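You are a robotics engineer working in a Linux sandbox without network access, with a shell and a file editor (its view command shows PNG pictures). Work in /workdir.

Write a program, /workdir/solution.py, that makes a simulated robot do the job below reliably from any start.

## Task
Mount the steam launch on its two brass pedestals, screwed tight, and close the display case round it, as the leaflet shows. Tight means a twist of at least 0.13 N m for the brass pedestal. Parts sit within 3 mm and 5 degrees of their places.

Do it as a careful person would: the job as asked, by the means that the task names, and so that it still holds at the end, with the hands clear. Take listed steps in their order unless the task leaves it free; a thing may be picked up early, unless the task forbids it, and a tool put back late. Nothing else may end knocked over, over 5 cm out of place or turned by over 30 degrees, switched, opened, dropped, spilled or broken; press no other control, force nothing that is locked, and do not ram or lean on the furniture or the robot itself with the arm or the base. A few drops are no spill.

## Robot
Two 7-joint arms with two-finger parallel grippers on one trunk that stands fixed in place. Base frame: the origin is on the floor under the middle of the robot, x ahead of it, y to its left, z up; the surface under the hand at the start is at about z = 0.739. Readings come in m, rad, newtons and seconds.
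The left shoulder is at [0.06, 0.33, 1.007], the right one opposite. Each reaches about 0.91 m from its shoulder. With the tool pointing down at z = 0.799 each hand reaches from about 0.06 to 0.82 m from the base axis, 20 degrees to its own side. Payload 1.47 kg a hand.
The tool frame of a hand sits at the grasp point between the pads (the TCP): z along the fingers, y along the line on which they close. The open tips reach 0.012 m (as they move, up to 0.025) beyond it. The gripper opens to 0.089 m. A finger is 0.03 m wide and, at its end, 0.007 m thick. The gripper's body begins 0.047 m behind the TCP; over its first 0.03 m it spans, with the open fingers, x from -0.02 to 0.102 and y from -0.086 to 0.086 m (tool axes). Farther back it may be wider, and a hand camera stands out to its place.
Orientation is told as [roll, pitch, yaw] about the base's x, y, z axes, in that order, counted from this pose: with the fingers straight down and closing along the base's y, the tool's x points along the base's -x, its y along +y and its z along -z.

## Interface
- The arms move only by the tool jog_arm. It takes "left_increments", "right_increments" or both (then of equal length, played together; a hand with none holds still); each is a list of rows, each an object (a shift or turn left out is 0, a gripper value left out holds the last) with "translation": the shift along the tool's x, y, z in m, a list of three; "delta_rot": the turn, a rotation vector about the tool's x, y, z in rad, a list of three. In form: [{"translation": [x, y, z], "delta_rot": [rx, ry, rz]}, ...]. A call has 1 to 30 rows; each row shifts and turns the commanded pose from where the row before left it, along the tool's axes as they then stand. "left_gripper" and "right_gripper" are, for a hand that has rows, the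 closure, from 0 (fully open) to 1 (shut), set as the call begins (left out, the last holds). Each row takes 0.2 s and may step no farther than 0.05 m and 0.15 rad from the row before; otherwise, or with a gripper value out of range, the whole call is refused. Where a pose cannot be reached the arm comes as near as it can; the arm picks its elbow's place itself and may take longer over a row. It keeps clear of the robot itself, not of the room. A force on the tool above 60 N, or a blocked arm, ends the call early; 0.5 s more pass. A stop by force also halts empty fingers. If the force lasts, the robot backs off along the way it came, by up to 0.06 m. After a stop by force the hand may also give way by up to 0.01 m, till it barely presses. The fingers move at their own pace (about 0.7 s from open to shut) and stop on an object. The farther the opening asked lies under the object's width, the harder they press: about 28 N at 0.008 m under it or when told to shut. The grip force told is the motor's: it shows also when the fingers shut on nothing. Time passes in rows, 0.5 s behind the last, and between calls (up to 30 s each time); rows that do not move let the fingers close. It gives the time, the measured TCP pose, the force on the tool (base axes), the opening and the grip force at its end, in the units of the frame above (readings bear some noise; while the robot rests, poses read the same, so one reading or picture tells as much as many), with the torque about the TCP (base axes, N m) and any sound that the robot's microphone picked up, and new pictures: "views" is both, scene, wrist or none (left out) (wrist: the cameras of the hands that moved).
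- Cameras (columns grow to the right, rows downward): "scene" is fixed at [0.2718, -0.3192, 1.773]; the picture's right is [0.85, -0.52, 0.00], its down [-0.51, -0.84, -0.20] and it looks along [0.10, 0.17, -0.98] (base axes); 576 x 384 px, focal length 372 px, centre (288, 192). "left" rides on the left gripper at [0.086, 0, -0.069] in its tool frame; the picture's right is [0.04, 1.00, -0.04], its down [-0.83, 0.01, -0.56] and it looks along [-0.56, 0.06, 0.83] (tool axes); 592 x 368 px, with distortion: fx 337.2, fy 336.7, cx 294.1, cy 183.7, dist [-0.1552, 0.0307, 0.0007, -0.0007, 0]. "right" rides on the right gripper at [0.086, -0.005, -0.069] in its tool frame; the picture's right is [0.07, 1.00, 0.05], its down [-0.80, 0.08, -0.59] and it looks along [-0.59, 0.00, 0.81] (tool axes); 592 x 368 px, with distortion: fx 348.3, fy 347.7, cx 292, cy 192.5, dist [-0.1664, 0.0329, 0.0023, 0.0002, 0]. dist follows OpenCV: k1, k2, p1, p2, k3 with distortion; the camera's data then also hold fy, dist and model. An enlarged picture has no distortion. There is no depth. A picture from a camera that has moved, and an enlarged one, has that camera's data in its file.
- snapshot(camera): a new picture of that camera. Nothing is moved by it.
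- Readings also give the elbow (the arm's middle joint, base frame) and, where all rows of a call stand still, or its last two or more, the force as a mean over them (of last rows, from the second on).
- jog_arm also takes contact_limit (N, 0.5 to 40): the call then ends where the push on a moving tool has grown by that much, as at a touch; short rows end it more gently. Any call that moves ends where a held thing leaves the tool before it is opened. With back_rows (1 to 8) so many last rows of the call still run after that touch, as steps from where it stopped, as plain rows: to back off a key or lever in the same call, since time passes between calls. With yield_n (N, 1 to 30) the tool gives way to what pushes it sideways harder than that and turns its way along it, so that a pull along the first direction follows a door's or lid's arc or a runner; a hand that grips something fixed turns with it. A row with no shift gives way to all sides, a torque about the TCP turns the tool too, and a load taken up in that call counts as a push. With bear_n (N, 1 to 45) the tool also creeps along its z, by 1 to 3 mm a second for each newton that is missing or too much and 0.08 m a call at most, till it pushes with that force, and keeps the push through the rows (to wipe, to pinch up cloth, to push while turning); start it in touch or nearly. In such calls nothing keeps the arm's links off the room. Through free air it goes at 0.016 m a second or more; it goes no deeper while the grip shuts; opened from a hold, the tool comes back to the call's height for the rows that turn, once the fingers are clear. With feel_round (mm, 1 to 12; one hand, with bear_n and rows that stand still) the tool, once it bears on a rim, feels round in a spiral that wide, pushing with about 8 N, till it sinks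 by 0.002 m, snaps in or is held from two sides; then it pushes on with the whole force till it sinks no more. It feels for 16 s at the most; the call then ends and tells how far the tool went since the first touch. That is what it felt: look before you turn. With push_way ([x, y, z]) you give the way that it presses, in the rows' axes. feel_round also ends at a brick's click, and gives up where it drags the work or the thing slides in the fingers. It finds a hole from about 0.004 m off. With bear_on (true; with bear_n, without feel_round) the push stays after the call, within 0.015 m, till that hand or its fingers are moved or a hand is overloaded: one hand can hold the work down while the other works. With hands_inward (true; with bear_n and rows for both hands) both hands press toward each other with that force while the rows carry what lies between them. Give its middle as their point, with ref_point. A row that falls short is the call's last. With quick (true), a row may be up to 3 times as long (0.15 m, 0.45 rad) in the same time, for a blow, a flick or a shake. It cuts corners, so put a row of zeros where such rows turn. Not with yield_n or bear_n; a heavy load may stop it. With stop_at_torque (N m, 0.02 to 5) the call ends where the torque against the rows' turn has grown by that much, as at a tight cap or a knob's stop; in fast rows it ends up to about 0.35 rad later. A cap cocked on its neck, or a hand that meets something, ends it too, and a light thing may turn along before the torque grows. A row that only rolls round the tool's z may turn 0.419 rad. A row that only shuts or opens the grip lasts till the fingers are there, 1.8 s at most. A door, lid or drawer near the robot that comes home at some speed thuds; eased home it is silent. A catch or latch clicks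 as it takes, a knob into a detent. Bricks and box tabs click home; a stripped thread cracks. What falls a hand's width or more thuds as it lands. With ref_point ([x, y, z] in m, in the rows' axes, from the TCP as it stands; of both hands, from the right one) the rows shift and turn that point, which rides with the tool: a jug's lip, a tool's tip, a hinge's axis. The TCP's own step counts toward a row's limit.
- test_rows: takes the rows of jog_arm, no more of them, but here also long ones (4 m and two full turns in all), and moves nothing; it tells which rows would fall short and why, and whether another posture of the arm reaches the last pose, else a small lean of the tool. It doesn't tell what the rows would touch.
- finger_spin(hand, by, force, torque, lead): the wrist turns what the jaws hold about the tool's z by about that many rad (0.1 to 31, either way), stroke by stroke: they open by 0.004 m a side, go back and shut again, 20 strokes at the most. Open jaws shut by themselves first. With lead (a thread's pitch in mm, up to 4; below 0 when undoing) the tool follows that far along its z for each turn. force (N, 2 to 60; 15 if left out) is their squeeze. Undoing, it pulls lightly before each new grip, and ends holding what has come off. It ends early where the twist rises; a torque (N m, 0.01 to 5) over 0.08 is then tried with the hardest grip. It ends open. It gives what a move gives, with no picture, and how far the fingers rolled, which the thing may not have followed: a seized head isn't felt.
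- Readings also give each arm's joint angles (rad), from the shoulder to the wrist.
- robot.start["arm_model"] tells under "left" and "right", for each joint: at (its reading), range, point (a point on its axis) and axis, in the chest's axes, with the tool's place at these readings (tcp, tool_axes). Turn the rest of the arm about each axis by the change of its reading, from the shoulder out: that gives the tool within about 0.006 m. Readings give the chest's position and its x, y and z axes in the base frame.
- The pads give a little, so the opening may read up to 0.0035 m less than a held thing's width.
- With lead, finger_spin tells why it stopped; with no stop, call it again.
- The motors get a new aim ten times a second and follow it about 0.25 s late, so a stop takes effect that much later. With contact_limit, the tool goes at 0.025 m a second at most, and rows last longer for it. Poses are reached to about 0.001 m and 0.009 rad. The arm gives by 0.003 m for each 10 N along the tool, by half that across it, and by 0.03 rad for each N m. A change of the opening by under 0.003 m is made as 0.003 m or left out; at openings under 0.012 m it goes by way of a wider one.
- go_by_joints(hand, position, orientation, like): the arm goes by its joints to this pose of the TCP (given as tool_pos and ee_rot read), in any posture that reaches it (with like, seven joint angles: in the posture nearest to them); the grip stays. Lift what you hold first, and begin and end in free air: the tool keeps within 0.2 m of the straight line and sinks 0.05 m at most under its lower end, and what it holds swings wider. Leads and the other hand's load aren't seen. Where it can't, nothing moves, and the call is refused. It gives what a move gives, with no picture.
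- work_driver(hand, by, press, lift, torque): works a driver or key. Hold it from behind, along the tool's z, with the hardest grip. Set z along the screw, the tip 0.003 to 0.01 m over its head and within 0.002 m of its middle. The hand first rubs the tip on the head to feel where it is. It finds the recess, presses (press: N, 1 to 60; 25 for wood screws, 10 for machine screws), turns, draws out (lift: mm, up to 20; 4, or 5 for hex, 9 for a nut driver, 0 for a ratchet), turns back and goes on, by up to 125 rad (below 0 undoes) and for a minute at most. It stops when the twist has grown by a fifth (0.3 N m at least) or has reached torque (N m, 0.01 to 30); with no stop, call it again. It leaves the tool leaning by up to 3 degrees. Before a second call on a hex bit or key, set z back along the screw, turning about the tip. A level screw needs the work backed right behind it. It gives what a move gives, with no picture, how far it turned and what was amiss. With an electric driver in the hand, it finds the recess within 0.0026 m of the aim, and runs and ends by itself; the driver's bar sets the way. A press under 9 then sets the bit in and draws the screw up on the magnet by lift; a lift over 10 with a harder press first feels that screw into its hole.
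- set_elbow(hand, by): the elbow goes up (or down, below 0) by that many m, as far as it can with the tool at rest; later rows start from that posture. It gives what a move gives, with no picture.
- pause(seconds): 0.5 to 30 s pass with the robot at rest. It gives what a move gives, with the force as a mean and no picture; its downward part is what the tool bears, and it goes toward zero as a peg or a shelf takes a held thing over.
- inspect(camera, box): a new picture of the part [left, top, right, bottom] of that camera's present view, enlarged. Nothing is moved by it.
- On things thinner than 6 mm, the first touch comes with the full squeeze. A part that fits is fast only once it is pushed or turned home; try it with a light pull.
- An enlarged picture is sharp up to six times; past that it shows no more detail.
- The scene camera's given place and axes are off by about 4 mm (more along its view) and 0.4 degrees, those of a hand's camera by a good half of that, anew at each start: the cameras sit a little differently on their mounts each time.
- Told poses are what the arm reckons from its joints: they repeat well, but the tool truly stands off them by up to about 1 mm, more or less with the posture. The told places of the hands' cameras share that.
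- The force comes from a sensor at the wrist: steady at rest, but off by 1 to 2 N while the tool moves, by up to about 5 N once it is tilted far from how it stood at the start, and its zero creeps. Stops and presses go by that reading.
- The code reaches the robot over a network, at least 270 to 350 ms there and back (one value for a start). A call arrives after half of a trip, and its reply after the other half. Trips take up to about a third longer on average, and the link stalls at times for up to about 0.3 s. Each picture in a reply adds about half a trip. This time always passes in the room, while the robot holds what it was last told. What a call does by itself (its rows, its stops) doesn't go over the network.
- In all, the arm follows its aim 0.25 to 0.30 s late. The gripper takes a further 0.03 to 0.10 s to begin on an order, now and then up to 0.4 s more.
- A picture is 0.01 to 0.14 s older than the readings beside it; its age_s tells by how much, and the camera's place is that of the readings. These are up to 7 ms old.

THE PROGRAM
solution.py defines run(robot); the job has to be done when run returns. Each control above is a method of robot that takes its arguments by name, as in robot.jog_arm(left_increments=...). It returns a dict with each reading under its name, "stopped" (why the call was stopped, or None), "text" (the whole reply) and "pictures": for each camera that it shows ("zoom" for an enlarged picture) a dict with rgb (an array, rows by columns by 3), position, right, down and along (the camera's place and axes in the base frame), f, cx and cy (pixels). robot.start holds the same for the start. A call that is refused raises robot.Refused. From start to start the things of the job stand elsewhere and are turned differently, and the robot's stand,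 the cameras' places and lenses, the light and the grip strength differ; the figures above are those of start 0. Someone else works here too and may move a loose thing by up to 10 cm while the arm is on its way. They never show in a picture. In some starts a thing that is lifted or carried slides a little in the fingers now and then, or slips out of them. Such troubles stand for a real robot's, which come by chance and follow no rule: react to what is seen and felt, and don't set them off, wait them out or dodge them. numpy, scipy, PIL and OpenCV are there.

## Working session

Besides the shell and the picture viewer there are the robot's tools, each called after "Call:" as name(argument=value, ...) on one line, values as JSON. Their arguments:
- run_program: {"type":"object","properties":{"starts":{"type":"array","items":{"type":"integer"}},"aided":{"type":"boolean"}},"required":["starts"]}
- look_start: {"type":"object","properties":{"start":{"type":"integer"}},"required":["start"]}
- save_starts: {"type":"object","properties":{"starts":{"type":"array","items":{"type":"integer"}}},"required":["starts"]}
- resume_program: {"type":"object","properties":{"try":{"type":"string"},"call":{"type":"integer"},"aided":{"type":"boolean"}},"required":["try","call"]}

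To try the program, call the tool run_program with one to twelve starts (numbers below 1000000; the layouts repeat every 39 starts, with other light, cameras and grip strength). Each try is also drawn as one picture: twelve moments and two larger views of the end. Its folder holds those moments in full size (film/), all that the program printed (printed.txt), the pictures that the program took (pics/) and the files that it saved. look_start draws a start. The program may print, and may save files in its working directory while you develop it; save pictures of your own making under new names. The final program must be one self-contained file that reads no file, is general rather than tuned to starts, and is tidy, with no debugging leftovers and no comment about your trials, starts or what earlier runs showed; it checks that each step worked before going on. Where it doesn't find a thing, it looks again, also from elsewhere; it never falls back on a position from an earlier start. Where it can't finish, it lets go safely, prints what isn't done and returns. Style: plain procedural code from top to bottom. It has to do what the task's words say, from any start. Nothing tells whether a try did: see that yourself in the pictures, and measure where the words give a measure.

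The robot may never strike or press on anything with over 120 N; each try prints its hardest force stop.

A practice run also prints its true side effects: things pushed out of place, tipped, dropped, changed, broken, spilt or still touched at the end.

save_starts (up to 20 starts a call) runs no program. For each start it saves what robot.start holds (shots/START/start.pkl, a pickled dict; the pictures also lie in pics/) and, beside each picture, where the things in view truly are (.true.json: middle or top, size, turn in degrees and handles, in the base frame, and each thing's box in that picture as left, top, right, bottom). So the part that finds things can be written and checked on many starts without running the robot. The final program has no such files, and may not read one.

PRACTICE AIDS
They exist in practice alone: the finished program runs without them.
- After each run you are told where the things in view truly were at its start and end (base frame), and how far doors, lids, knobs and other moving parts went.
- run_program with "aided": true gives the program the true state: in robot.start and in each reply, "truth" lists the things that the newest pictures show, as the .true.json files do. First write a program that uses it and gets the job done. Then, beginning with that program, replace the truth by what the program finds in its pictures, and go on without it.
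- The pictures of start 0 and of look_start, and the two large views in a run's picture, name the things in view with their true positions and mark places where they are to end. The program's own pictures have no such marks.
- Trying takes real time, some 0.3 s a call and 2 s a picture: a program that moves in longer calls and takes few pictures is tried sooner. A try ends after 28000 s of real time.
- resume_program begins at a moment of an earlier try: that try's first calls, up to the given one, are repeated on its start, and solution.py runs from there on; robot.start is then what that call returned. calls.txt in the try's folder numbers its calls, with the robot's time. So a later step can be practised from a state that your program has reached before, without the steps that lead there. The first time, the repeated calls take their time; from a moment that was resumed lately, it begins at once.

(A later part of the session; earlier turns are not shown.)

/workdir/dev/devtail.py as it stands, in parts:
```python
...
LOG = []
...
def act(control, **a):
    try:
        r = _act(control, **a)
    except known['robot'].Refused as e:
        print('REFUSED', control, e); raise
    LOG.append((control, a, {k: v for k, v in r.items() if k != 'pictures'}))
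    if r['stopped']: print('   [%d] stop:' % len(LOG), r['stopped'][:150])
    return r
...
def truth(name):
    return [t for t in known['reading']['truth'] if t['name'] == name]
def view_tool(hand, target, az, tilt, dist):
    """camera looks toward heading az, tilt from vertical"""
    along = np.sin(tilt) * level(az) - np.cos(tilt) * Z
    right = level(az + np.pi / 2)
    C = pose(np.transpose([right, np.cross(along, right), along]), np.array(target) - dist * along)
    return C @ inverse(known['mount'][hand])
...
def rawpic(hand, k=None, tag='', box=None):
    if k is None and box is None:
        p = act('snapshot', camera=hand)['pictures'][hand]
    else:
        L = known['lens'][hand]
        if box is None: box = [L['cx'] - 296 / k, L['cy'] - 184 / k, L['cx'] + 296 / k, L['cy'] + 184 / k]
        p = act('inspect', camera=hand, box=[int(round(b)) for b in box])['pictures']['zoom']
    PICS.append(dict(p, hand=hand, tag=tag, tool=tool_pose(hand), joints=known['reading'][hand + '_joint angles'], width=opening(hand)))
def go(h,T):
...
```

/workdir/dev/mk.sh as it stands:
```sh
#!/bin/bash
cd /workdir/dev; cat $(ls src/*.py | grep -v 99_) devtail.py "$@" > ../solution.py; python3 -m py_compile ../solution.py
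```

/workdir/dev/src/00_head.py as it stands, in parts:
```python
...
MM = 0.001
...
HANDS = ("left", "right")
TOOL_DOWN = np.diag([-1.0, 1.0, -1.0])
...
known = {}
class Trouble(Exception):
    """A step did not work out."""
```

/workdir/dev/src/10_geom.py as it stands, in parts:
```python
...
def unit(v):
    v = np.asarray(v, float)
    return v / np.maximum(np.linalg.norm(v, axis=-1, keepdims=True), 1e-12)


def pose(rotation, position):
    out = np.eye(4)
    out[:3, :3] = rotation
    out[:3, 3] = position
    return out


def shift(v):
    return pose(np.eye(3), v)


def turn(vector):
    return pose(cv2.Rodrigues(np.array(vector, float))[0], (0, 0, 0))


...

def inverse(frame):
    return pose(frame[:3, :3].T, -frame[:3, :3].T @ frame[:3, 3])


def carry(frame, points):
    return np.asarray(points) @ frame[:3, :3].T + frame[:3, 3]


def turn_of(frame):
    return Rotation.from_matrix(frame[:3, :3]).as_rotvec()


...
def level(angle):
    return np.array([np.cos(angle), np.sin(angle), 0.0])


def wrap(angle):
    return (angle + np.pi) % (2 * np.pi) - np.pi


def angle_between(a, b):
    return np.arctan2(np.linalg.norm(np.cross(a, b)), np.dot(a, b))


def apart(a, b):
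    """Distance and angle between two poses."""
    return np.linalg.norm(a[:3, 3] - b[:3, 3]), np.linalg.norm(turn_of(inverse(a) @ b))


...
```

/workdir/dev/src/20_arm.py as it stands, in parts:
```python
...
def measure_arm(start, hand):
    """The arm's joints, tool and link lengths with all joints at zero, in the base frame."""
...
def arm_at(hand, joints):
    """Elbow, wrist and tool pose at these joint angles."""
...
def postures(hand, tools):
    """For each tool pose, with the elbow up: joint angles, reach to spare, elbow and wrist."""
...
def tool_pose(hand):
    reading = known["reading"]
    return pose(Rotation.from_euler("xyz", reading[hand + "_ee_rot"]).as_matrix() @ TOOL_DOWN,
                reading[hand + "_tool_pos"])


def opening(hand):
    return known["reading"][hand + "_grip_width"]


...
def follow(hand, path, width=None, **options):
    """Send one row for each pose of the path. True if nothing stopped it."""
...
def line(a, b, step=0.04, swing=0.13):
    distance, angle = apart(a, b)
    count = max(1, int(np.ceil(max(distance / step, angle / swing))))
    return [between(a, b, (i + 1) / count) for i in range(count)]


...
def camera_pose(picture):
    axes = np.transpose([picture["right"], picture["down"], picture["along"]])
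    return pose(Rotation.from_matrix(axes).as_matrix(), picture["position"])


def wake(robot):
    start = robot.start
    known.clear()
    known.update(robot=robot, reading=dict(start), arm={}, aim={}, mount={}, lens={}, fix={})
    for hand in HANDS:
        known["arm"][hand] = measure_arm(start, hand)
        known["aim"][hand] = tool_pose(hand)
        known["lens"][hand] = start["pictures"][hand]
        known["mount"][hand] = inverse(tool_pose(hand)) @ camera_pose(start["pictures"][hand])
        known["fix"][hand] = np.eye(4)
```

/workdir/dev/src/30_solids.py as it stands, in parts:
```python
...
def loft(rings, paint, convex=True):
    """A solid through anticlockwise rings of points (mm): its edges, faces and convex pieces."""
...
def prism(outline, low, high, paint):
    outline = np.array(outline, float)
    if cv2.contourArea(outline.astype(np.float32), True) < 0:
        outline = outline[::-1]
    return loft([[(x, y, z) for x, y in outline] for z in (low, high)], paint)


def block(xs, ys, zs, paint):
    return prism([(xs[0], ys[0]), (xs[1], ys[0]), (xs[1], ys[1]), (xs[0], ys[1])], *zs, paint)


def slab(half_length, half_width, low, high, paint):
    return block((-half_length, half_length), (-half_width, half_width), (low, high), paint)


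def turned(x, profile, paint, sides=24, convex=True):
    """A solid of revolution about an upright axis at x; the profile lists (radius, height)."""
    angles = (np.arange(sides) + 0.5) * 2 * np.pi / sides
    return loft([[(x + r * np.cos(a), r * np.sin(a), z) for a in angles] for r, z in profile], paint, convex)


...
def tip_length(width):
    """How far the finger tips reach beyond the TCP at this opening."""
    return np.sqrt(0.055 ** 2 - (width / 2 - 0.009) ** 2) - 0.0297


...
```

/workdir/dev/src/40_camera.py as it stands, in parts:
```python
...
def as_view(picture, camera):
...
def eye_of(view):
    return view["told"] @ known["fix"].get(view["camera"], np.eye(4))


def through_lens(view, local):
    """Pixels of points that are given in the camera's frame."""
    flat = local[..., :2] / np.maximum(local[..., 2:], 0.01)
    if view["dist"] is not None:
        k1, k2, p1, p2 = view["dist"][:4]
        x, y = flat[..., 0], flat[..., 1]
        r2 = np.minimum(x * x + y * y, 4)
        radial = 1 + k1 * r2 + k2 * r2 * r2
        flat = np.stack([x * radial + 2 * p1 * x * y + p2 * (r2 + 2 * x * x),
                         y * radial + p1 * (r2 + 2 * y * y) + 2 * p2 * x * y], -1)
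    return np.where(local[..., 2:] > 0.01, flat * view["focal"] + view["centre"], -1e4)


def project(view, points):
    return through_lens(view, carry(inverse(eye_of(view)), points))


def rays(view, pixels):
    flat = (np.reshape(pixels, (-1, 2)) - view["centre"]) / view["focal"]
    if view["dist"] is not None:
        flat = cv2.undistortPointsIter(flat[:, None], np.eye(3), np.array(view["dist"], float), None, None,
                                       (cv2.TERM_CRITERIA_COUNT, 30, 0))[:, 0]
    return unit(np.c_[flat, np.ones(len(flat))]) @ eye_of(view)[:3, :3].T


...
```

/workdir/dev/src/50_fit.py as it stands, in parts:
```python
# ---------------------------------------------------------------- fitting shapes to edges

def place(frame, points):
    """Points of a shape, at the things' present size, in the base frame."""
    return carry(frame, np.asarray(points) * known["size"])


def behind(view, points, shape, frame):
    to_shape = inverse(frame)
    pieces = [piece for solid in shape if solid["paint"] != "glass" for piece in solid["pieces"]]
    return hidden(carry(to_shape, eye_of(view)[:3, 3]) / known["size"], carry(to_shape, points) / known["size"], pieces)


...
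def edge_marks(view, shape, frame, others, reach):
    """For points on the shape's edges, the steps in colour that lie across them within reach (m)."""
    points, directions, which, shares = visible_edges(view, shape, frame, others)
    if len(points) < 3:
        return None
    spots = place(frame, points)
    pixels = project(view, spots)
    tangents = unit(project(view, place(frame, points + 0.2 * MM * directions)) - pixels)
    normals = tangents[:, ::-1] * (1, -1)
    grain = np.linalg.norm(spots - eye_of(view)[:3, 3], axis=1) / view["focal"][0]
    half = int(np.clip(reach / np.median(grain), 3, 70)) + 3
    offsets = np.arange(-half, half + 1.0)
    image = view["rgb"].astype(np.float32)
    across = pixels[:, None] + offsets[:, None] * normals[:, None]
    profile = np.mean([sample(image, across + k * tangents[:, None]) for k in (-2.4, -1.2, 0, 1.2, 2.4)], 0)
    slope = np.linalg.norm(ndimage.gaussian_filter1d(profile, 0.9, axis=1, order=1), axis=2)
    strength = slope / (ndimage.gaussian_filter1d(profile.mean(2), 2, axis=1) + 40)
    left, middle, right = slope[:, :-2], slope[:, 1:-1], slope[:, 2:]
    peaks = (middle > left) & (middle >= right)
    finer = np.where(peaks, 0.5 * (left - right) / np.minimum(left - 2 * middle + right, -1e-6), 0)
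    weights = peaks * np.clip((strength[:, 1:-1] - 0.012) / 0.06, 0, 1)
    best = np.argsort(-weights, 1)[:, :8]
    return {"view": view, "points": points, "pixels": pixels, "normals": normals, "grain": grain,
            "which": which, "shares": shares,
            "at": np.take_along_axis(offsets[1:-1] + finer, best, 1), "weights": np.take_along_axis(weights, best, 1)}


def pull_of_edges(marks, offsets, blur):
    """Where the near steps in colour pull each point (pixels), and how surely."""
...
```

View /tmp/m.png

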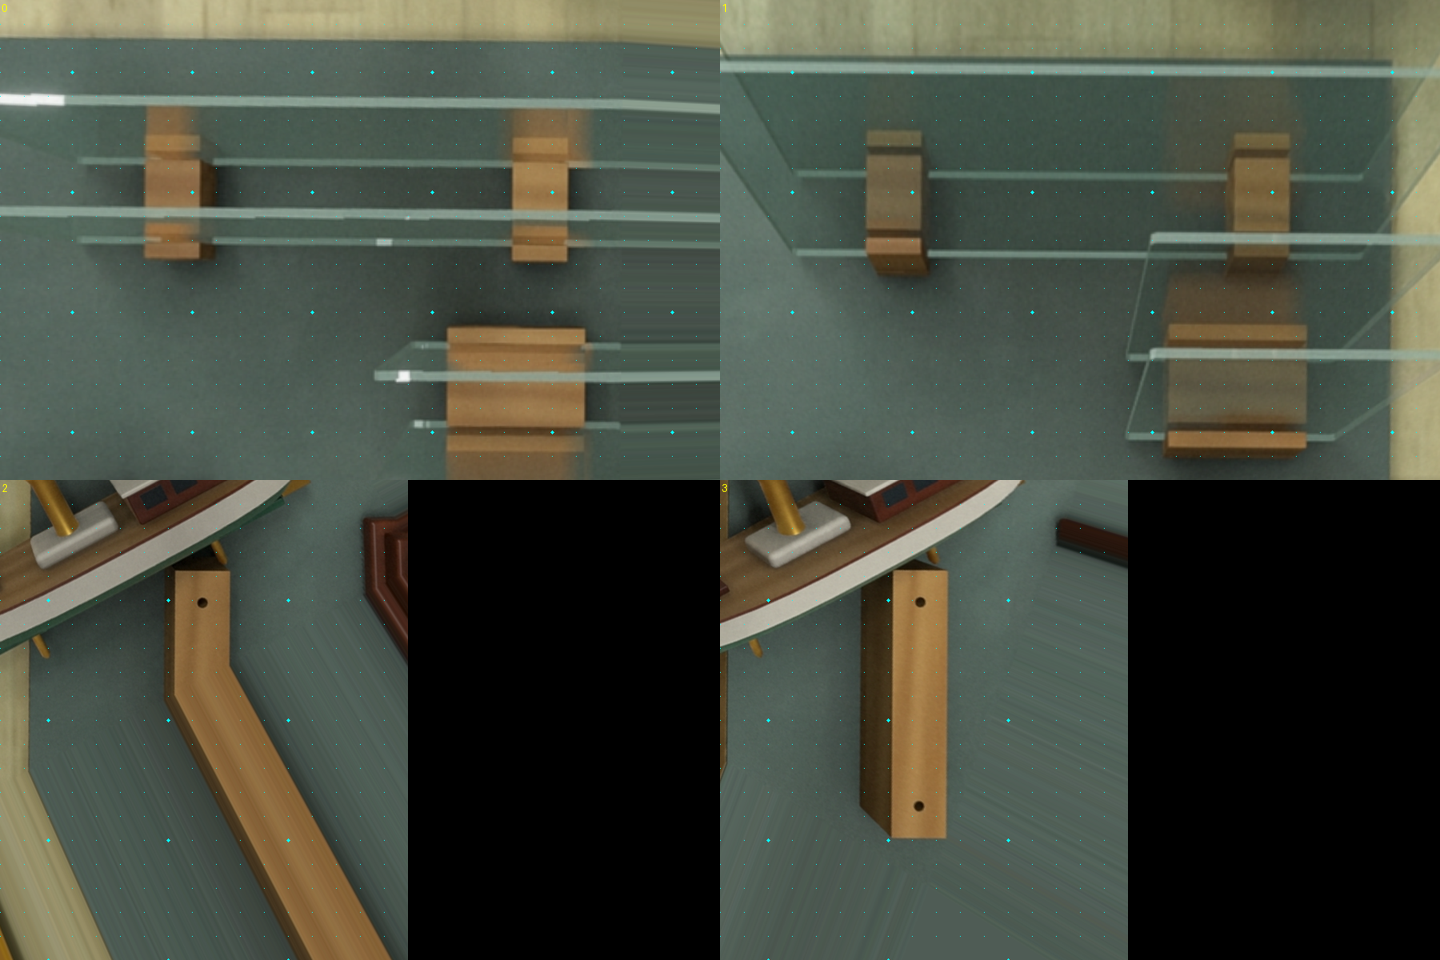

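```bash
cd /workdir/dev; cat > src/35_things.py <<'E'
# The kit's parts in mm at nominal size; known["size"] scales them all alike.
# Base: x along its length, name plate toward -y. Launch: x toward the bow. z is up and 0 at the bottom.
FLOOR, POST_TOP, POST_X, POST_Y, STUD_X, STUD_TOP = 20.8, 132.7, 127.06, 49.32, 42.6, 30.2
FOOT_RADIUS, FOOT_HEIGHT, PEDESTAL_HEIGHT = 12.35, 10.5, 30.45
KEEL, DECK, BEAM, ROOF, FUNNEL_X = 13.5, 41.2, 45.0, 57.7, 9.45
PANE_LENGTH, PANE_HEIGHT, PANE_THICKNESS = {"short pane": 89.95, "long pane": 245.4}, 110.9, 2.88
LID_TOP, KNOB_RADIUS, KNOB_TOP = 11.2, 10.4, 31.3
BOARD_THICKNESS = 11.5


def base_shape():
    half, groove, back = 7.63, 1.67, 3.83
    post = [(half, half), (-half, half), (-half, groove), (-back, groove), (-back, -groove), (-half, -groove),
            (-half, -half), (-groove, -half), (-groove, -back), (groove, -back), (groove, -half), (half, -half)]
    return ([slab(144, 66.3, 0, 8.4, "mahogany"), slab(138.6, 60.6, 8.4, FLOOR, "mahogany")]
            + [prism([(i * (POST_X + x), j * (POST_Y + y)) for x, y in post], FLOOR, POST_TOP, "mahogany")
               for i in (-1, 1) for j in (-1, 1)]
            + [turned(i * STUD_X, [(2.4, FLOOR), (2.4, STUD_TOP - 1.4), (1.45, STUD_TOP)], "steel", 16)
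               for i in (-1, 1)])


def pedestal_shape():
    neck = [(8.55, 11.45), (5.68, 15.25), (5.12, 21), (6.17, 25.8), (7.6, 27.5), (7.6, PEDESTAL_HEIGHT)]
    return [turned(0, [(FOOT_RADIUS, 0), (FOOT_RADIUS, FOOT_HEIGHT), (11.4, 11.45)], "brass", 12),
            turned(0, neck, "brass", convex=False),
            turned(0, [(3.8, PEDESTAL_HEIGHT - 1), (3.8, PEDESTAL_HEIGHT)], "brass", 16)]


def launch_shape():
    along = [-1, -.98, -.93, -.84, -.72, -.55, -.3, 0, .25, .45, .62, .78, .9, .97, 1]
    breadth = [1.7, 6.4, 11.3, 15.65, 18.9, 21.3, 22.4, 22.5, 22.1, 20.65, 17.9, 13.5, 8.35, 3.6, 0.3]
    along, breadth = np.r_[along, along[::-1]], np.r_[np.negative(breadth), breadth[::-1]]
    lines = [np.c_[along * np.where(along < 0, stern, bow), breadth * share, np.full(len(along), z)]
             for stern, bow, share, z in ((73, 82, 0.2, 15.9), (80, 88, 0.62, 20), (87.9, 91.9, 0.86, 27.3),
                                          (95.2, 95.2, 1, DECK))]
    return [loft(lines[:3], "green"), dict(loft(lines[2:], "white"), top="deck"),
            block((-75.8, 79.4), (-3.2, 3.2), (KEEL, 17), "green"),
            block((-62.3, -17.3), (-12.9, 12.9), (DECK, 56.1), "cabin"),
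            block((-64.3, -15.25), (-14.45, 14.45), (56.1, ROOF), "white"),
            block((-9, 26.15), (-8.1, 8.1), (DECK, 48.1), "white"),
            block((45.55, 60.4), (-7.25, 7.25), (DECK, 44.4), "mahogany"),
            turned(FUNNEL_X, [(4.8, 48.1), (4.8, 73), (6.2, 76.8)], "brass", 16, convex=False),
            turned(77.8, [(2, DECK), (2, 47.3)], "brass", 8),
            *(turned(i * STUD_X, [(0.6, 0), (1.6, 2.5), (1.6, KEEL)], "brass", 8) for i in (-1, 1))]


def lid_shape():
    knob = [(8.3, LID_TOP), (8.3, 13), (4, 15.5), (4, 21), (KNOB_RADIUS, 22.6), (KNOB_RADIUS, 29.8), (8.9, KNOB_TOP)]
    return [slab(140.2, 62.5, 0, LID_TOP, "mahogany"), turned(0, knob, "brass", convex=False),
            *(block((i * 11.4, i * 121.2), (-43.4, 43.4), (LID_TOP - 1, LID_TOP + 0.04), "window") for i in (-1, 1))]


def board_shape():
    return [slab(156.4, 369.5, -BOARD_THICKNESS, 0, "felt"), block((-97.5, -75), (0, 112), (0, 20.5), "oak"),
            block((-69, -47), (272, 324), (0, 14), "oak"), block((84, 106), (272, 324), (0, 14), "oak"),
            block((56, 114), (193, 245), (0, 14), "oak")]


SHAPES = {"base": base_shape(), "pedestal": pedestal_shape(), "launch": launch_shape(), "lid": lid_shape(),
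          "board": board_shape(),
          **{kind: [slab(length / 2, PANE_THICKNESS / 2, 0, PANE_HEIGHT, "glass")]
             for kind, length in PANE_LENGTH.items()}}


def kind_of(name):
    return name.rstrip(" 12")


def shape_of(name):
    return SHAPES[kind_of(name)]


def sized(millimetres):
    return np.asarray(millimetres, float) * MM * known["size"]


def spot(frame, millimetres):
    """A point of a part, given in its nominal mm, in the base frame."""
    return carry(frame, sized(millimetres))


def place(frame, points):
    """Points of a shape, at the parts' present size, in the base frame."""
    return carry(frame, np.asarray(points) * known["size"])


def things_but(*names):
    return [(shape_of(name), frame) for name, frame in known["at"].items() if name not in names]


E
python3 - <<'E'
import re
s=open('src/50_fit.py').read()
s=s[:s.index('def place')]+s[s.index('def behind('):]
s+='''def fit(name, frame, views, doubt, freedom, calibrate=None):
    """Lay a part's shape on the edges in the views, from a frame that is up to doubt (m) off.

    freedom tells how far it may shift along and turn about its own axes. With calibrate, that hand's camera
    and the parts' size are corrected too. Gives the frame and the share of its edges that were seen.
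    """
    shape, others = shape_of(name), things_but(name)
    middle = sized((0, 0, max(solid["rings"][..., 2].max() for solid in shape) / MM / 2))
    spread, values = np.array(freedom, float), np.zeros(6)
    if calibrate:
        spread = np.r_[spread, CAMERA_SPREAD, 0.05]
        values = np.r_[values, known["fix"][calibrate], known["size"] - 1]

    def adopt(trial):
        if calibrate:
            known["fix"][calibrate], known["size"] = trial[6:13], 1 + trial[13]
        return frame @ shift(middle) @ nudge(trial[:6]) @ shift(-middle)

    def offsets(trial):
        moved = adopt(trial)
        return np.concatenate([np.sum((project(m["view"], place(moved, m["points"])) - m["pixels"]) * m["normals"], 1)
                               for m in found])

    support = 0.0
    for blur in np.geomspace(doubt, 0.15 * MM, int(np.log2(doubt / MM) + 5)):
        found = [marks for view in views if (marks := edge_marks(view, shape, adopt(values), others, 3 * blur))]
        if not found:
            return frame, 0.0
        marks = {key: np.concatenate([m[key] for m in found]) for key in ("grain", "at", "weights")}
        now = offsets(values)
        slopes = np.transpose([offsets(values + step) - now for step in 1e-6 * np.eye(len(values))]) / 1e-6
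        for _ in range(12):
            wanted, sure = pull_of_edges(marks, now, blur)
            weights = sure / np.maximum(2 * blur / marks["grain"], 1.5) ** 2
            change = np.linalg.solve(slopes.T @ (slopes * weights[:, None]) + np.diag(spread ** -2),
                                     slopes.T @ (weights * (wanted - now)) - values * spread ** -2)
            values, now = values + change, now + slopes @ change
        support = np.mean(sure > 0.25)
    return adopt(values), support


'''
s=s.replace('''fitting shapes to edges

''','''fitting shapes to edges

CAMERA_SPREAD = (0.002, 0.002, 0.005, 0.004, 0.004, 0.004, 0.004)
LOOSE = (0.01, 0.01, 0.01, 0.2, 0.2, 0.2)
LEVEL = (0.01, 0.01, 0.01, 0.0001, 0.0001, 0.2)


''')
s=s.replace('half = int(np.clip(reach / np.median(grain), 3, 70)) + 3','half = int(np.clip(reach / np.median(grain), 3, 70)) + 3')
open('src/50_fit.py','w').write(s)
s=open('src/40_camera.py').read()
s=s.replace('known["fix"].get(view["camera"], np.eye(4))','nudge(known["fix"][view["camera"]][:6])')
s=s.replace('def through_lens','''def focal_of(view):
    return view["focal"] * (1 + known["fix"][view["camera"]][6])


def through_lens''').replace('flat * view["focal"] +','flat * focal_of(view) +').replace('- view["centre"]) / view["focal"]','- view["centre"]) / focal_of(view)')
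s+='''def foreseen_view(camera):
    """The camera's present view, without a new picture."""
    view = as_view(known["lens"][camera], camera)
    if camera in HANDS:
        view.update(tool=tool_pose(camera), told=tool_pose(camera) @ known["mount"][camera])
    return view


def snapshot(camera):
    return as_view(act("snapshot", camera=camera)["pictures"][camera], camera)


def close_up(camera, points, margin=0.01):
    """An enlarged picture of the points with a margin (m) round them."""
    view = foreseen_view(camera)
    points = np.reshape(points, (-1, 3))
    pixels = project(view, points)
    size = np.array(view["rgb"].shape[1::-1])
    border = margin * view["focal"][0] / np.linalg.norm(points - view["told"][:3, 3], axis=1).min()
    low, high = np.clip(pixels.min(0) - border, 0, size), np.clip(pixels.max(0) + border, 0, size)
    half = np.maximum((high - low) / 2, size / 14)
    middle = np.clip((low + high) / 2, half, size - half)
    box = [int(round(edge)) for edge in (*(middle - half), *(middle + half))]
    return as_view(act("inspect", camera=camera, box=box)["pictures"]["zoom"], camera)


'''
open('src/40_camera.py','w').write(s)
s=open('src/10_geom.py').read()
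s=s.replace('def inverse','''def nudge(values):
    return pose(turn(values[3:])[:3, :3], values[:3])


def inverse''')
open('src/10_geom.py','w').write(s)
s=open('src/20_arm.py').read()
s=s[:s.index('def wake')]+'''def wake(robot):
    start = robot.start
    known.clear()
    known.update(robot=robot, reading=dict(start), lens=start["pictures"], size=1.0, at={}, held={},
                 fix={camera: np.zeros(7) for camera in start["pictures"]},
                 arm={hand: measure_arm(start, hand) for hand in HANDS})
    known["aim"] = {hand: tool_pose(hand) for hand in HANDS}
    known["mount"] = {hand: inverse(tool_pose(hand)) @ camera_pose(start["pictures"][hand]) for hand in HANDS}


'''
open('src/20_arm.py','w').write(s)
E
cat > src/60_plan.py <<'E'
# ---------------------------------------------------------------- room to move

def other(hand):
    return HANDS[1 - HANDS.index(hand)]


def hand_balls(hand, width):
    """Balls (x, y, z, radius) that fill the gripper and its camera, in the tool's frame."""
    gap, tip = width / 2 / MM, tip_length(width) / MM
    layers = ((3.5, 3.5, 3.5, 11.5, 5), (11, 4.5, 4.5, 10.5, 4), (20, 6, 6, 9, 3), (30, 8, 8, 7, 2),
              (43, 15, 14, 3, 2), (60, 21, 20, 0, 1))
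    balls = [(x, side * (gap + out), tip - back, radius) for back, out, radius, span, count in layers
             for x in np.linspace(-span, span, count) for side in (-1, 1)]
    balls += [(0, side * y, z, radius) for side in (-1, 1)
              for y, z, radius in ((gap / 2 + 33, tip - 85, 20), (10, -67, 21), (28, -67, 21), (22, -92, 33))]
    balls += [(0, 0, -125, 42), (0, 0, -165, 45), (0, 0, -205, 48), (0, 0, -247, 50)]
    camera = carry(known["mount"][hand], -0.015 * Z) / MM
    return MM * np.array(balls + [(*camera, 26), (*(camera + (35, 0, -130)) / 2, 13)])


def arm_balls(hand, tools, width, elbow, wrist):
    """Centres of the balls that fill hand and arm at each tool pose, and their radii."""
    balls = hand_balls(hand, width)
    centres = np.einsum("nij,kj->nki", tools[:, :3, :3], balls[:, :3]) + tools[:, None, :3, 3]
    hinge = unit(np.cross(wrist - tools[:, :3, 3], tools[:, :3, 2]))
    links = [wrist + 0.05 * hinge, wrist - 0.05 * hinge] + [wrist + s * (elbow - wrist) for s in np.linspace(0, 1, 5)]
    return np.concatenate([centres, np.stack(links, 1)], 1), np.r_[balls[:, 3], 0.05, 0.05, np.full(5, 0.06)]


def distance_to(points, things):
    """About how far each point is from the nearest of the things."""
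    nearest = np.full(points.shape[:-1], 1.0)
    for shape, frame in things:
        local = carry(inverse(frame), points) / known["size"]
        for solid in shape:
            corners = solid["rings"].reshape(-1, 3)
            beyond = np.maximum(corners.min(0) - local, local - corners.max(0))
            away = np.linalg.norm(np.maximum(beyond, 0), axis=-1) + np.minimum(beyond.max(-1), 0)
            near = away < 0.03
            if near.any():
                closer = np.min([(local[near] @ p[:, :3].T + p[:, 3]).max(1) for p in solid["pieces"]], 0)
                away[near] = np.maximum(away[near], closer)
            nearest = np.minimum(nearest, away)
    return nearest


def outline_points(name):
    """Points along the edges of the box round a part, in its frame."""
    corners = np.concatenate([solid["rings"].reshape(-1, 3) for solid in shape_of(name)]) * known["size"]
    axes = [np.linspace(low, high, int((high - low) / 0.03) + 2) for low, high in zip(corners.min(0), corners.max(0))]
    return np.stack(np.meshgrid(*axes), -1).reshape(-1, 3)


def room(hand, tools, width, ignore=(), load=None, mind_other=False):
    """For each tool pose, the gap between the arm (and the load's points, in the tool's frame) and all else."""
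    tools = np.reshape(tools, (-1, 4, 4))
    centres, radii = arm_balls(hand, tools, width, *postures(hand, tools)[2:])
    if load is not None:
        centres = np.concatenate([np.einsum("nij,kj->nki", tools[:, :3, :3], load) + tools[:, None, :3, 3], centres], 1)
        radii = np.r_[np.zeros(len(load)), radii]
    gaps = distance_to(centres, things_but(*ignore) + known["surroundings"]) - radii
    for side in HANDS:
        column = centres[:, :-7] - known["arm"][side]["points"][1]
        column[..., 2] = np.maximum(column[..., 2], 0)
        gaps[:, :-7] = np.minimum(gaps[:, :-7], np.linalg.norm(column, axis=-1) - 0.1 - radii[:-7])
    if mind_other:
        elbow, wrist, tool = arm_at(other(hand), known["reading"][other(hand) + "_joint angles"])
        theirs, their_radii = arm_balls(other(hand), tool[None], opening(other(hand)), elbow[None], wrist[None])
        between_arms = np.linalg.norm(centres[:, :, None] - theirs[0], axis=-1) - their_radii
        gaps = np.minimum(gaps, between_arms.min(2) - radii - 0.02)
    return gaps.min(1)


def ease(hand, tools):
    """For each tool pose, how well the arm reaches it: under 0 not at all, 1 with all to spare."""
    joints, spare, _, wrist = postures(hand, tools)
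    out = np.linalg.norm((wrist - known["arm"][hand]["points"][1])[:, :2], axis=1)
    return np.min([(spare - 0.004) / 0.04, (out - 0.13) / 0.1, (2.75 - joints[:, 3]) / 0.3,
                   (2.0 - np.abs(joints[:, 0])) / 0.3, (1.9 - np.abs(joints[:, 4])) / 0.4,
                   (joints[:, 5] - 0.3) / 0.3, (2.7 - joints[:, 5]) / 0.3,
                   (3.02 - np.abs(joints[:, 6])) / 0.2, np.ones(len(spare))], 0)


def raised(frame, height):
    return shift(height * Z) @ frame


def load_points(hand):
    if hand not in known["held"]:
        return None
    name, grip = known["held"][hand]
    return carry(grip, outline_points(name))


def way_to(hand, goal):
    """Poses that lead to the goal: up, round as the joints would go, and down, no higher than needed."""
    start, load = known["aim"][hand], load_points(hand)
    first, last = np.array(known["reading"][hand + "_joint angles"]), postures(hand, goal)[0][0]
    count = int(np.abs(last - first).max() / 0.12 + apart(start, goal)[0] / 0.06) + 2
    swing = [start] + [arm_at(hand, joints)[2] for joints in np.linspace(first, last, count)[1:-1]] + [goal]
    ends = room(hand, [start, goal], opening(hand), load=load, mind_other=True)
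    best = None
    for height in min(start[2, 3], goal[2, 3]) + np.arange(0, 0.33, 0.025):
        corners = np.array([raised(frame, max(0, height - frame[2, 3])) for frame in swing])
        for _ in range(3):
            _, spare, _, wrist = postures(hand, corners)
            inward = unit((known["arm"][hand]["points"][1] - wrist) * (1, 1, 0))
            corners[:, :3, 3] += inward * np.maximum(0.004 - spare, 0)[:, None]
        corners = [start, *corners, goal]
        path = [frame for a, b in zip(corners, corners[1:]) if sum(apart(a, b)) > 1e-6 for frame in line(a, b, 0.02)]
        if not path:
            return [goal]
        places = np.array(path)[:, :3, 3]
        wanted = np.min([gap - 0.003 + 0.1 * np.linalg.norm((places - end[:3, 3])[:, :2], axis=1)
                         for gap, end in zip(ends, (start, goal))], 0)
        lack = np.max(np.minimum(wanted, 0.03) - room(hand, path, opening(hand), load=load, mind_other=True))
        if best is None or lack < best[0] - 0.001:
            best = lack, path
        if lack <= 0:
            break
    if best[0] > 0.02:
        raise Trouble(f"the {hand} hand finds no free way")
    return thinned(start, best[1])


def thinned(start, path):
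    """As few poses of the path as make rows of an allowed length."""
    kept = [start]
    for frame, following in zip(path, path[1:]):
        distance, angle = apart(kept[-1], following)
        if distance > 0.042 or angle > 0.14 or angle_between(frame[:3, 3] - kept[-1][:3, 3],
                                                               following[:3, 3] - frame[:3, 3]) > 0.6:
            kept.append(frame)
    return kept[1:] + path[-1:]


def travel(hand, goal, width=None):
    if not follow(hand, way_to(hand, goal) + [goal], width):
        raise Trouble(f"the {hand} hand was stopped on its way")


def park(hand):
    side = 1 if hand == "left" else -1
    shoulder = known["arm"][hand]["points"][1]
    poses = [shift(shoulder + (0.24, side * 0.16, 0.06)) @ turn(yaw * Z) @ pose(TOOL_DOWN, (0, 0, 0))
             for yaw in np.arange(0, 6.2, 0.3)]
    if apart(known["aim"][hand], poses[0])[0] > 0.02:
        travel(hand, poses[np.argmin(effort(hand, poses) - 2 * ease(hand, poses))])


def effort(hand, tools):
    """How far the joint that turns most has to go to each tool pose."""
    return np.abs(postures(hand, tools)[0] - known["reading"][hand + "_joint angles"]).max(1)


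def viewing_pose(hand, target, way, slant, distance):
    """The tool pose whose camera looks at the target, heading that way and slanting off the vertical."""
    along = np.sin(slant) * level(way) - np.cos(slant) * Z
    right = level(way + np.pi / 2)
    eye = pose(np.transpose([right, np.cross(along, right), along]), target - distance * along)
    return eye @ turn(-0.1 * X) @ inverse(known["mount"][hand])


def go_to_see(hand, name, points, distance, slant, way=None, unlike=()):
    """Bring the hand's camera to a free view of the points. Gives the heading of that view."""
    points = np.reshape(points, (-1, 3))
    target = points.mean(0)
    options = np.array([(w, max(slant + s, 0.05), distance + d) for w in np.arange(0, 6.2, np.pi / 12) + (way or 0)
                        for s in (0, -0.2, 0.2, 0.4) for d in (0, 0.05, 0.12)])
    poses = np.array([viewing_pose(hand, target, *option) for option in options])
    easy = ease(hand, poses)
    usable = np.flatnonzero((easy > 0.1) & (room(hand, poses, opening(hand), mind_other=True) > 0.025))
    if not len(usable):
        raise Trouble(f"the {hand} hand finds no view of the {name}")
    options, poses = options[usable], poses[usable]
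    cost = 0.12 * effort(hand, poses) - 0.3 * easy[usable] + 1.5 * np.abs(options[:, 1] - slant) + 4 * options[:, 2]
    if way is not None:
        cost += np.abs(wrap(options[:, 0] - way))
    for earlier in unlike:
        cost += 1.5 * np.maximum(0, 1.4 - np.abs(wrap(options[:, 0] - earlier)))
    for i in np.argsort(cost)[:40]:
        view = {"told": poses[i] @ known["mount"][hand], "camera": hand}
        covered = [behind(view, points, shape, frame) for shape, frame in things_but(name)]
        cost[i] -= 3 * (1 - np.mean(np.any(covered, 0)))
    best = np.argmin(cost)
    travel(hand, poses[best])
    return options[best, 0]


E
python3 - <<'E'
s=open('devtail.py').read()
s=s[:s.index('def view_tool')]
s+='''
VIEWS=[]
_snapshot,_close_up=snapshot,close_up
def _keep(v):
    v['call']=len(LOG); v['at']={k:f.copy() for k,f in known['at'].items()}; v['held']=dict(known['held']); VIEWS.append(v); return v
def snapshot(*a,**k): return _keep(_snapshot(*a,**k))
def close_up(*a,**k): return _keep(_close_up(*a,**k))
def state(): return {k:v for k,v in known.items() if k!='robot'}
def checkpoint(tag):
    import copy
    print('== checkpoint',tag,'call',len(LOG)+known.get('call0',0),'t',known['reading']['time_s'])
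    pickle.dump(dict(state(),call0=len(LOG)+known.get('call0',0)),open('ck_%s.pkl'%tag,'wb'))
def resume(robot,path):
    known.clear(); known.update(pickle.load(open(path,'rb')),robot=robot); known['reading'].update(robot.start)
def dump():
    pickle.dump((VIEWS,state(),LOG),open('data.pkl','wb'))
def mm(v): return np.round(np.array(v)*1000,2)
def rel(a,b):
    e=inverse(a)@b; return '%s mm %s mrad'%(mm(e[:3,3]),np.round(turn_of(e)*1000,1))
def truth_frames(T=None):
    out={};n={}
    names={'display case base':'base','model steam launch':'launch','display case lid':'lid','brass pedestal':'pedestal','long pane':'long pane','short pane':'short pane','display case project board':'board'}
    for t in (T or known['reading']['truth']):
        k=names.get(t['name'])
        if not k: continue
        F=shift(t['centre'])@turn(Z*np.radians(t['yaw']))
        if k=='board': F=F@turn(Z*np.pi/2)@shift(Z*(.0117-t['size'][2]/2))
        else: F=F@turn(X*np.radians(t['tilt'] if 'pane' not in k else 0))@shift(-Z*t['size'][2]/2)
        if k in('pedestal','long pane','short pane'): n[k]=n.get(k,0)+1; k+=' %d'%n[k]
        out[k]=F
    return out
'''
open('devtail.py','w').write(s)
E
cat > exp3.py <<'E'
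def setup():
    known['at']=truth_frames(); known['size']=truth('display case base')[0]['size'][0]/.288
    known['surroundings']=[([slab(2000,2000,-100,-BOARD_THICKNESS,'table')],known['at']['board'])]
def calib(h):
    B=known['at']['base'];V=[];ways=[]
    for sl in(.7,.3,.7,.5):
        ways.append(go_to_see(h,'base',spot(B,(0,0,70)),.33,sl,unlike=ways))
        V.append(close_up(h,carry(B,outline_points('base')),.005))
    B,s=fit('base',B,V,.004,LEVEL,calibrate=h)
    print(h,'calib',s,mm(known['fix'][h]),known['size'],rel(known['at']['base'],B),np.round(ways,1));known['at']['base']=B
def run(robot):
  try:
    wake(robot);setup()
    park('left');calib('right');park('right');calib('left')
    h='left';names=[n for n in known['at'] if 'pane' in n]
    P=np.concatenate([carry(known['at'][n],outline_points(n)) for n in names]);V=[];ways=[]
    for w in(1.57,.5,3):
        go_to_see(h,'',P.mean(0)+.03*Z,.3,.45,way=w);V.append(close_up(h,P))
    for n in names:
        F,s=fit(n,known['at'][n],V,.003,LOOSE);print(n,s,rel(known['at'][n],F));known['at'][n]=F
    checkpoint('a')
  finally: dump()
E
./mk.sh exp3.py
```

```text
(no output)
```

Call:
run_program(starts=[16], aided=true)

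```text
start 16: the program ran to its end; ended at 63 s after 24 calls; force stops 0; side effects: none; picture: runs/010_start16/film.png
truly, at the start (base frame, m): display case base middle [0.54, 0.021, 0.829], turned -82.0 degrees; model steam launch middle [0.313, 0.068, 0.8], turned 87.0 degrees; display case lid middle [0.517, -0.329, 0.777], turned 161.0 degrees; long pane middle [0.429, 0.331, 0.822], turned 11.0 degrees; short pane middle [0.512, 0.264, 0.822], turned 11.0 degrees; long pane middle [0.436, 0.296, 0.822], turned 11.0 degrees; short pane middle [0.519, 0.228, 0.822], turned 11.0 degrees; brass pedestal middle [0.448, -0.111, 0.773], turned 109.0 degrees; brass pedestal middle [0.399, -0.146, 0.776], turned 127.0 degrees; display case project board middle [0.473, 0.006, 0.765], turned -79.0 degrees; display case leaflet middle [0.784, 0.01, 0.881], turned -77.0 degrees
truly, at the end (base frame, m): display case base middle [0.54, 0.021, 0.829], turned -82.0 degrees; model steam launch middle [0.313, 0.068, 0.8], turned 87.0 degrees; display case lid middle [0.517, -0.329, 0.777], turned 161.0 degrees; long pane middle [0.429, 0.331, 0.822], turned 11.0 degrees; short pane middle [0.512, 0.264, 0.822], turned 11.0 degrees; long pane middle [0.436, 0.296, 0.822], turned 11.0 degrees; short pane middle [0.519, 0.228, 0.822], turned 11.0 degrees; brass pedestal middle [0.448, -0.111, 0.773], turned 109.0 degrees; brass pedestal middle [0.399, -0.146, 0.776], turned 127.0 degrees; display case project board middle [0.473, 0.006, 0.765], turned -79.0 degrees; blue club t-shirt middle [0.617, 0.587, 0.788], its own corners (two of the hem, then the upper outer ends) [[0.609, 0.667, 0.754], [0.639, 0.595, 0.754], [0.522, 0.555, 0.754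], [0.68, 0.658, 0.756]], the middle of its top edge [0.58, 0.488, 0.754], 17% lying open; laundry basket middle [0.606, 0.594, 0.795], turned -171.0 degrees
right calib 0.9447701326751002 [-0.18  0.41  2.3   4.93 -1.2  -5.5  -4.49] 1.0208828289732066 [-0.17  0.25  2.26] mm [ 0.   0.  11.8] mrad [0.  4.7 2.1 3.4]
left calib 0.921832884097035 [ 0.02  0.97  2.77 -3.5   3.56 -1.25  0.09] 1.0124676005042796 [ 0.   -0.77 -0.12] mm [-0.   0.  -1.5] mrad [6.  1.3 4.2 2.9]
long pane 1 0.9691780821917808 [ 0.02 -1.87  2.55] mm [-17.5  -1.4   4.4] mrad
short pane 1 0.9454022988505747 [-1.    0.55  2.54] mm [1.2 0.2 5.4] mrad
long pane 2 0.9588100686498856 [ 0.06 -0.71  2.7 ] mm [-16.7   0.8   5.7] mrad
short pane 2 0.8840579710144928 [-0.77  2.65  2.6 ] mm [20.6 -2.   5.7] mrad
== checkpoint a call 24 t 62.8
```

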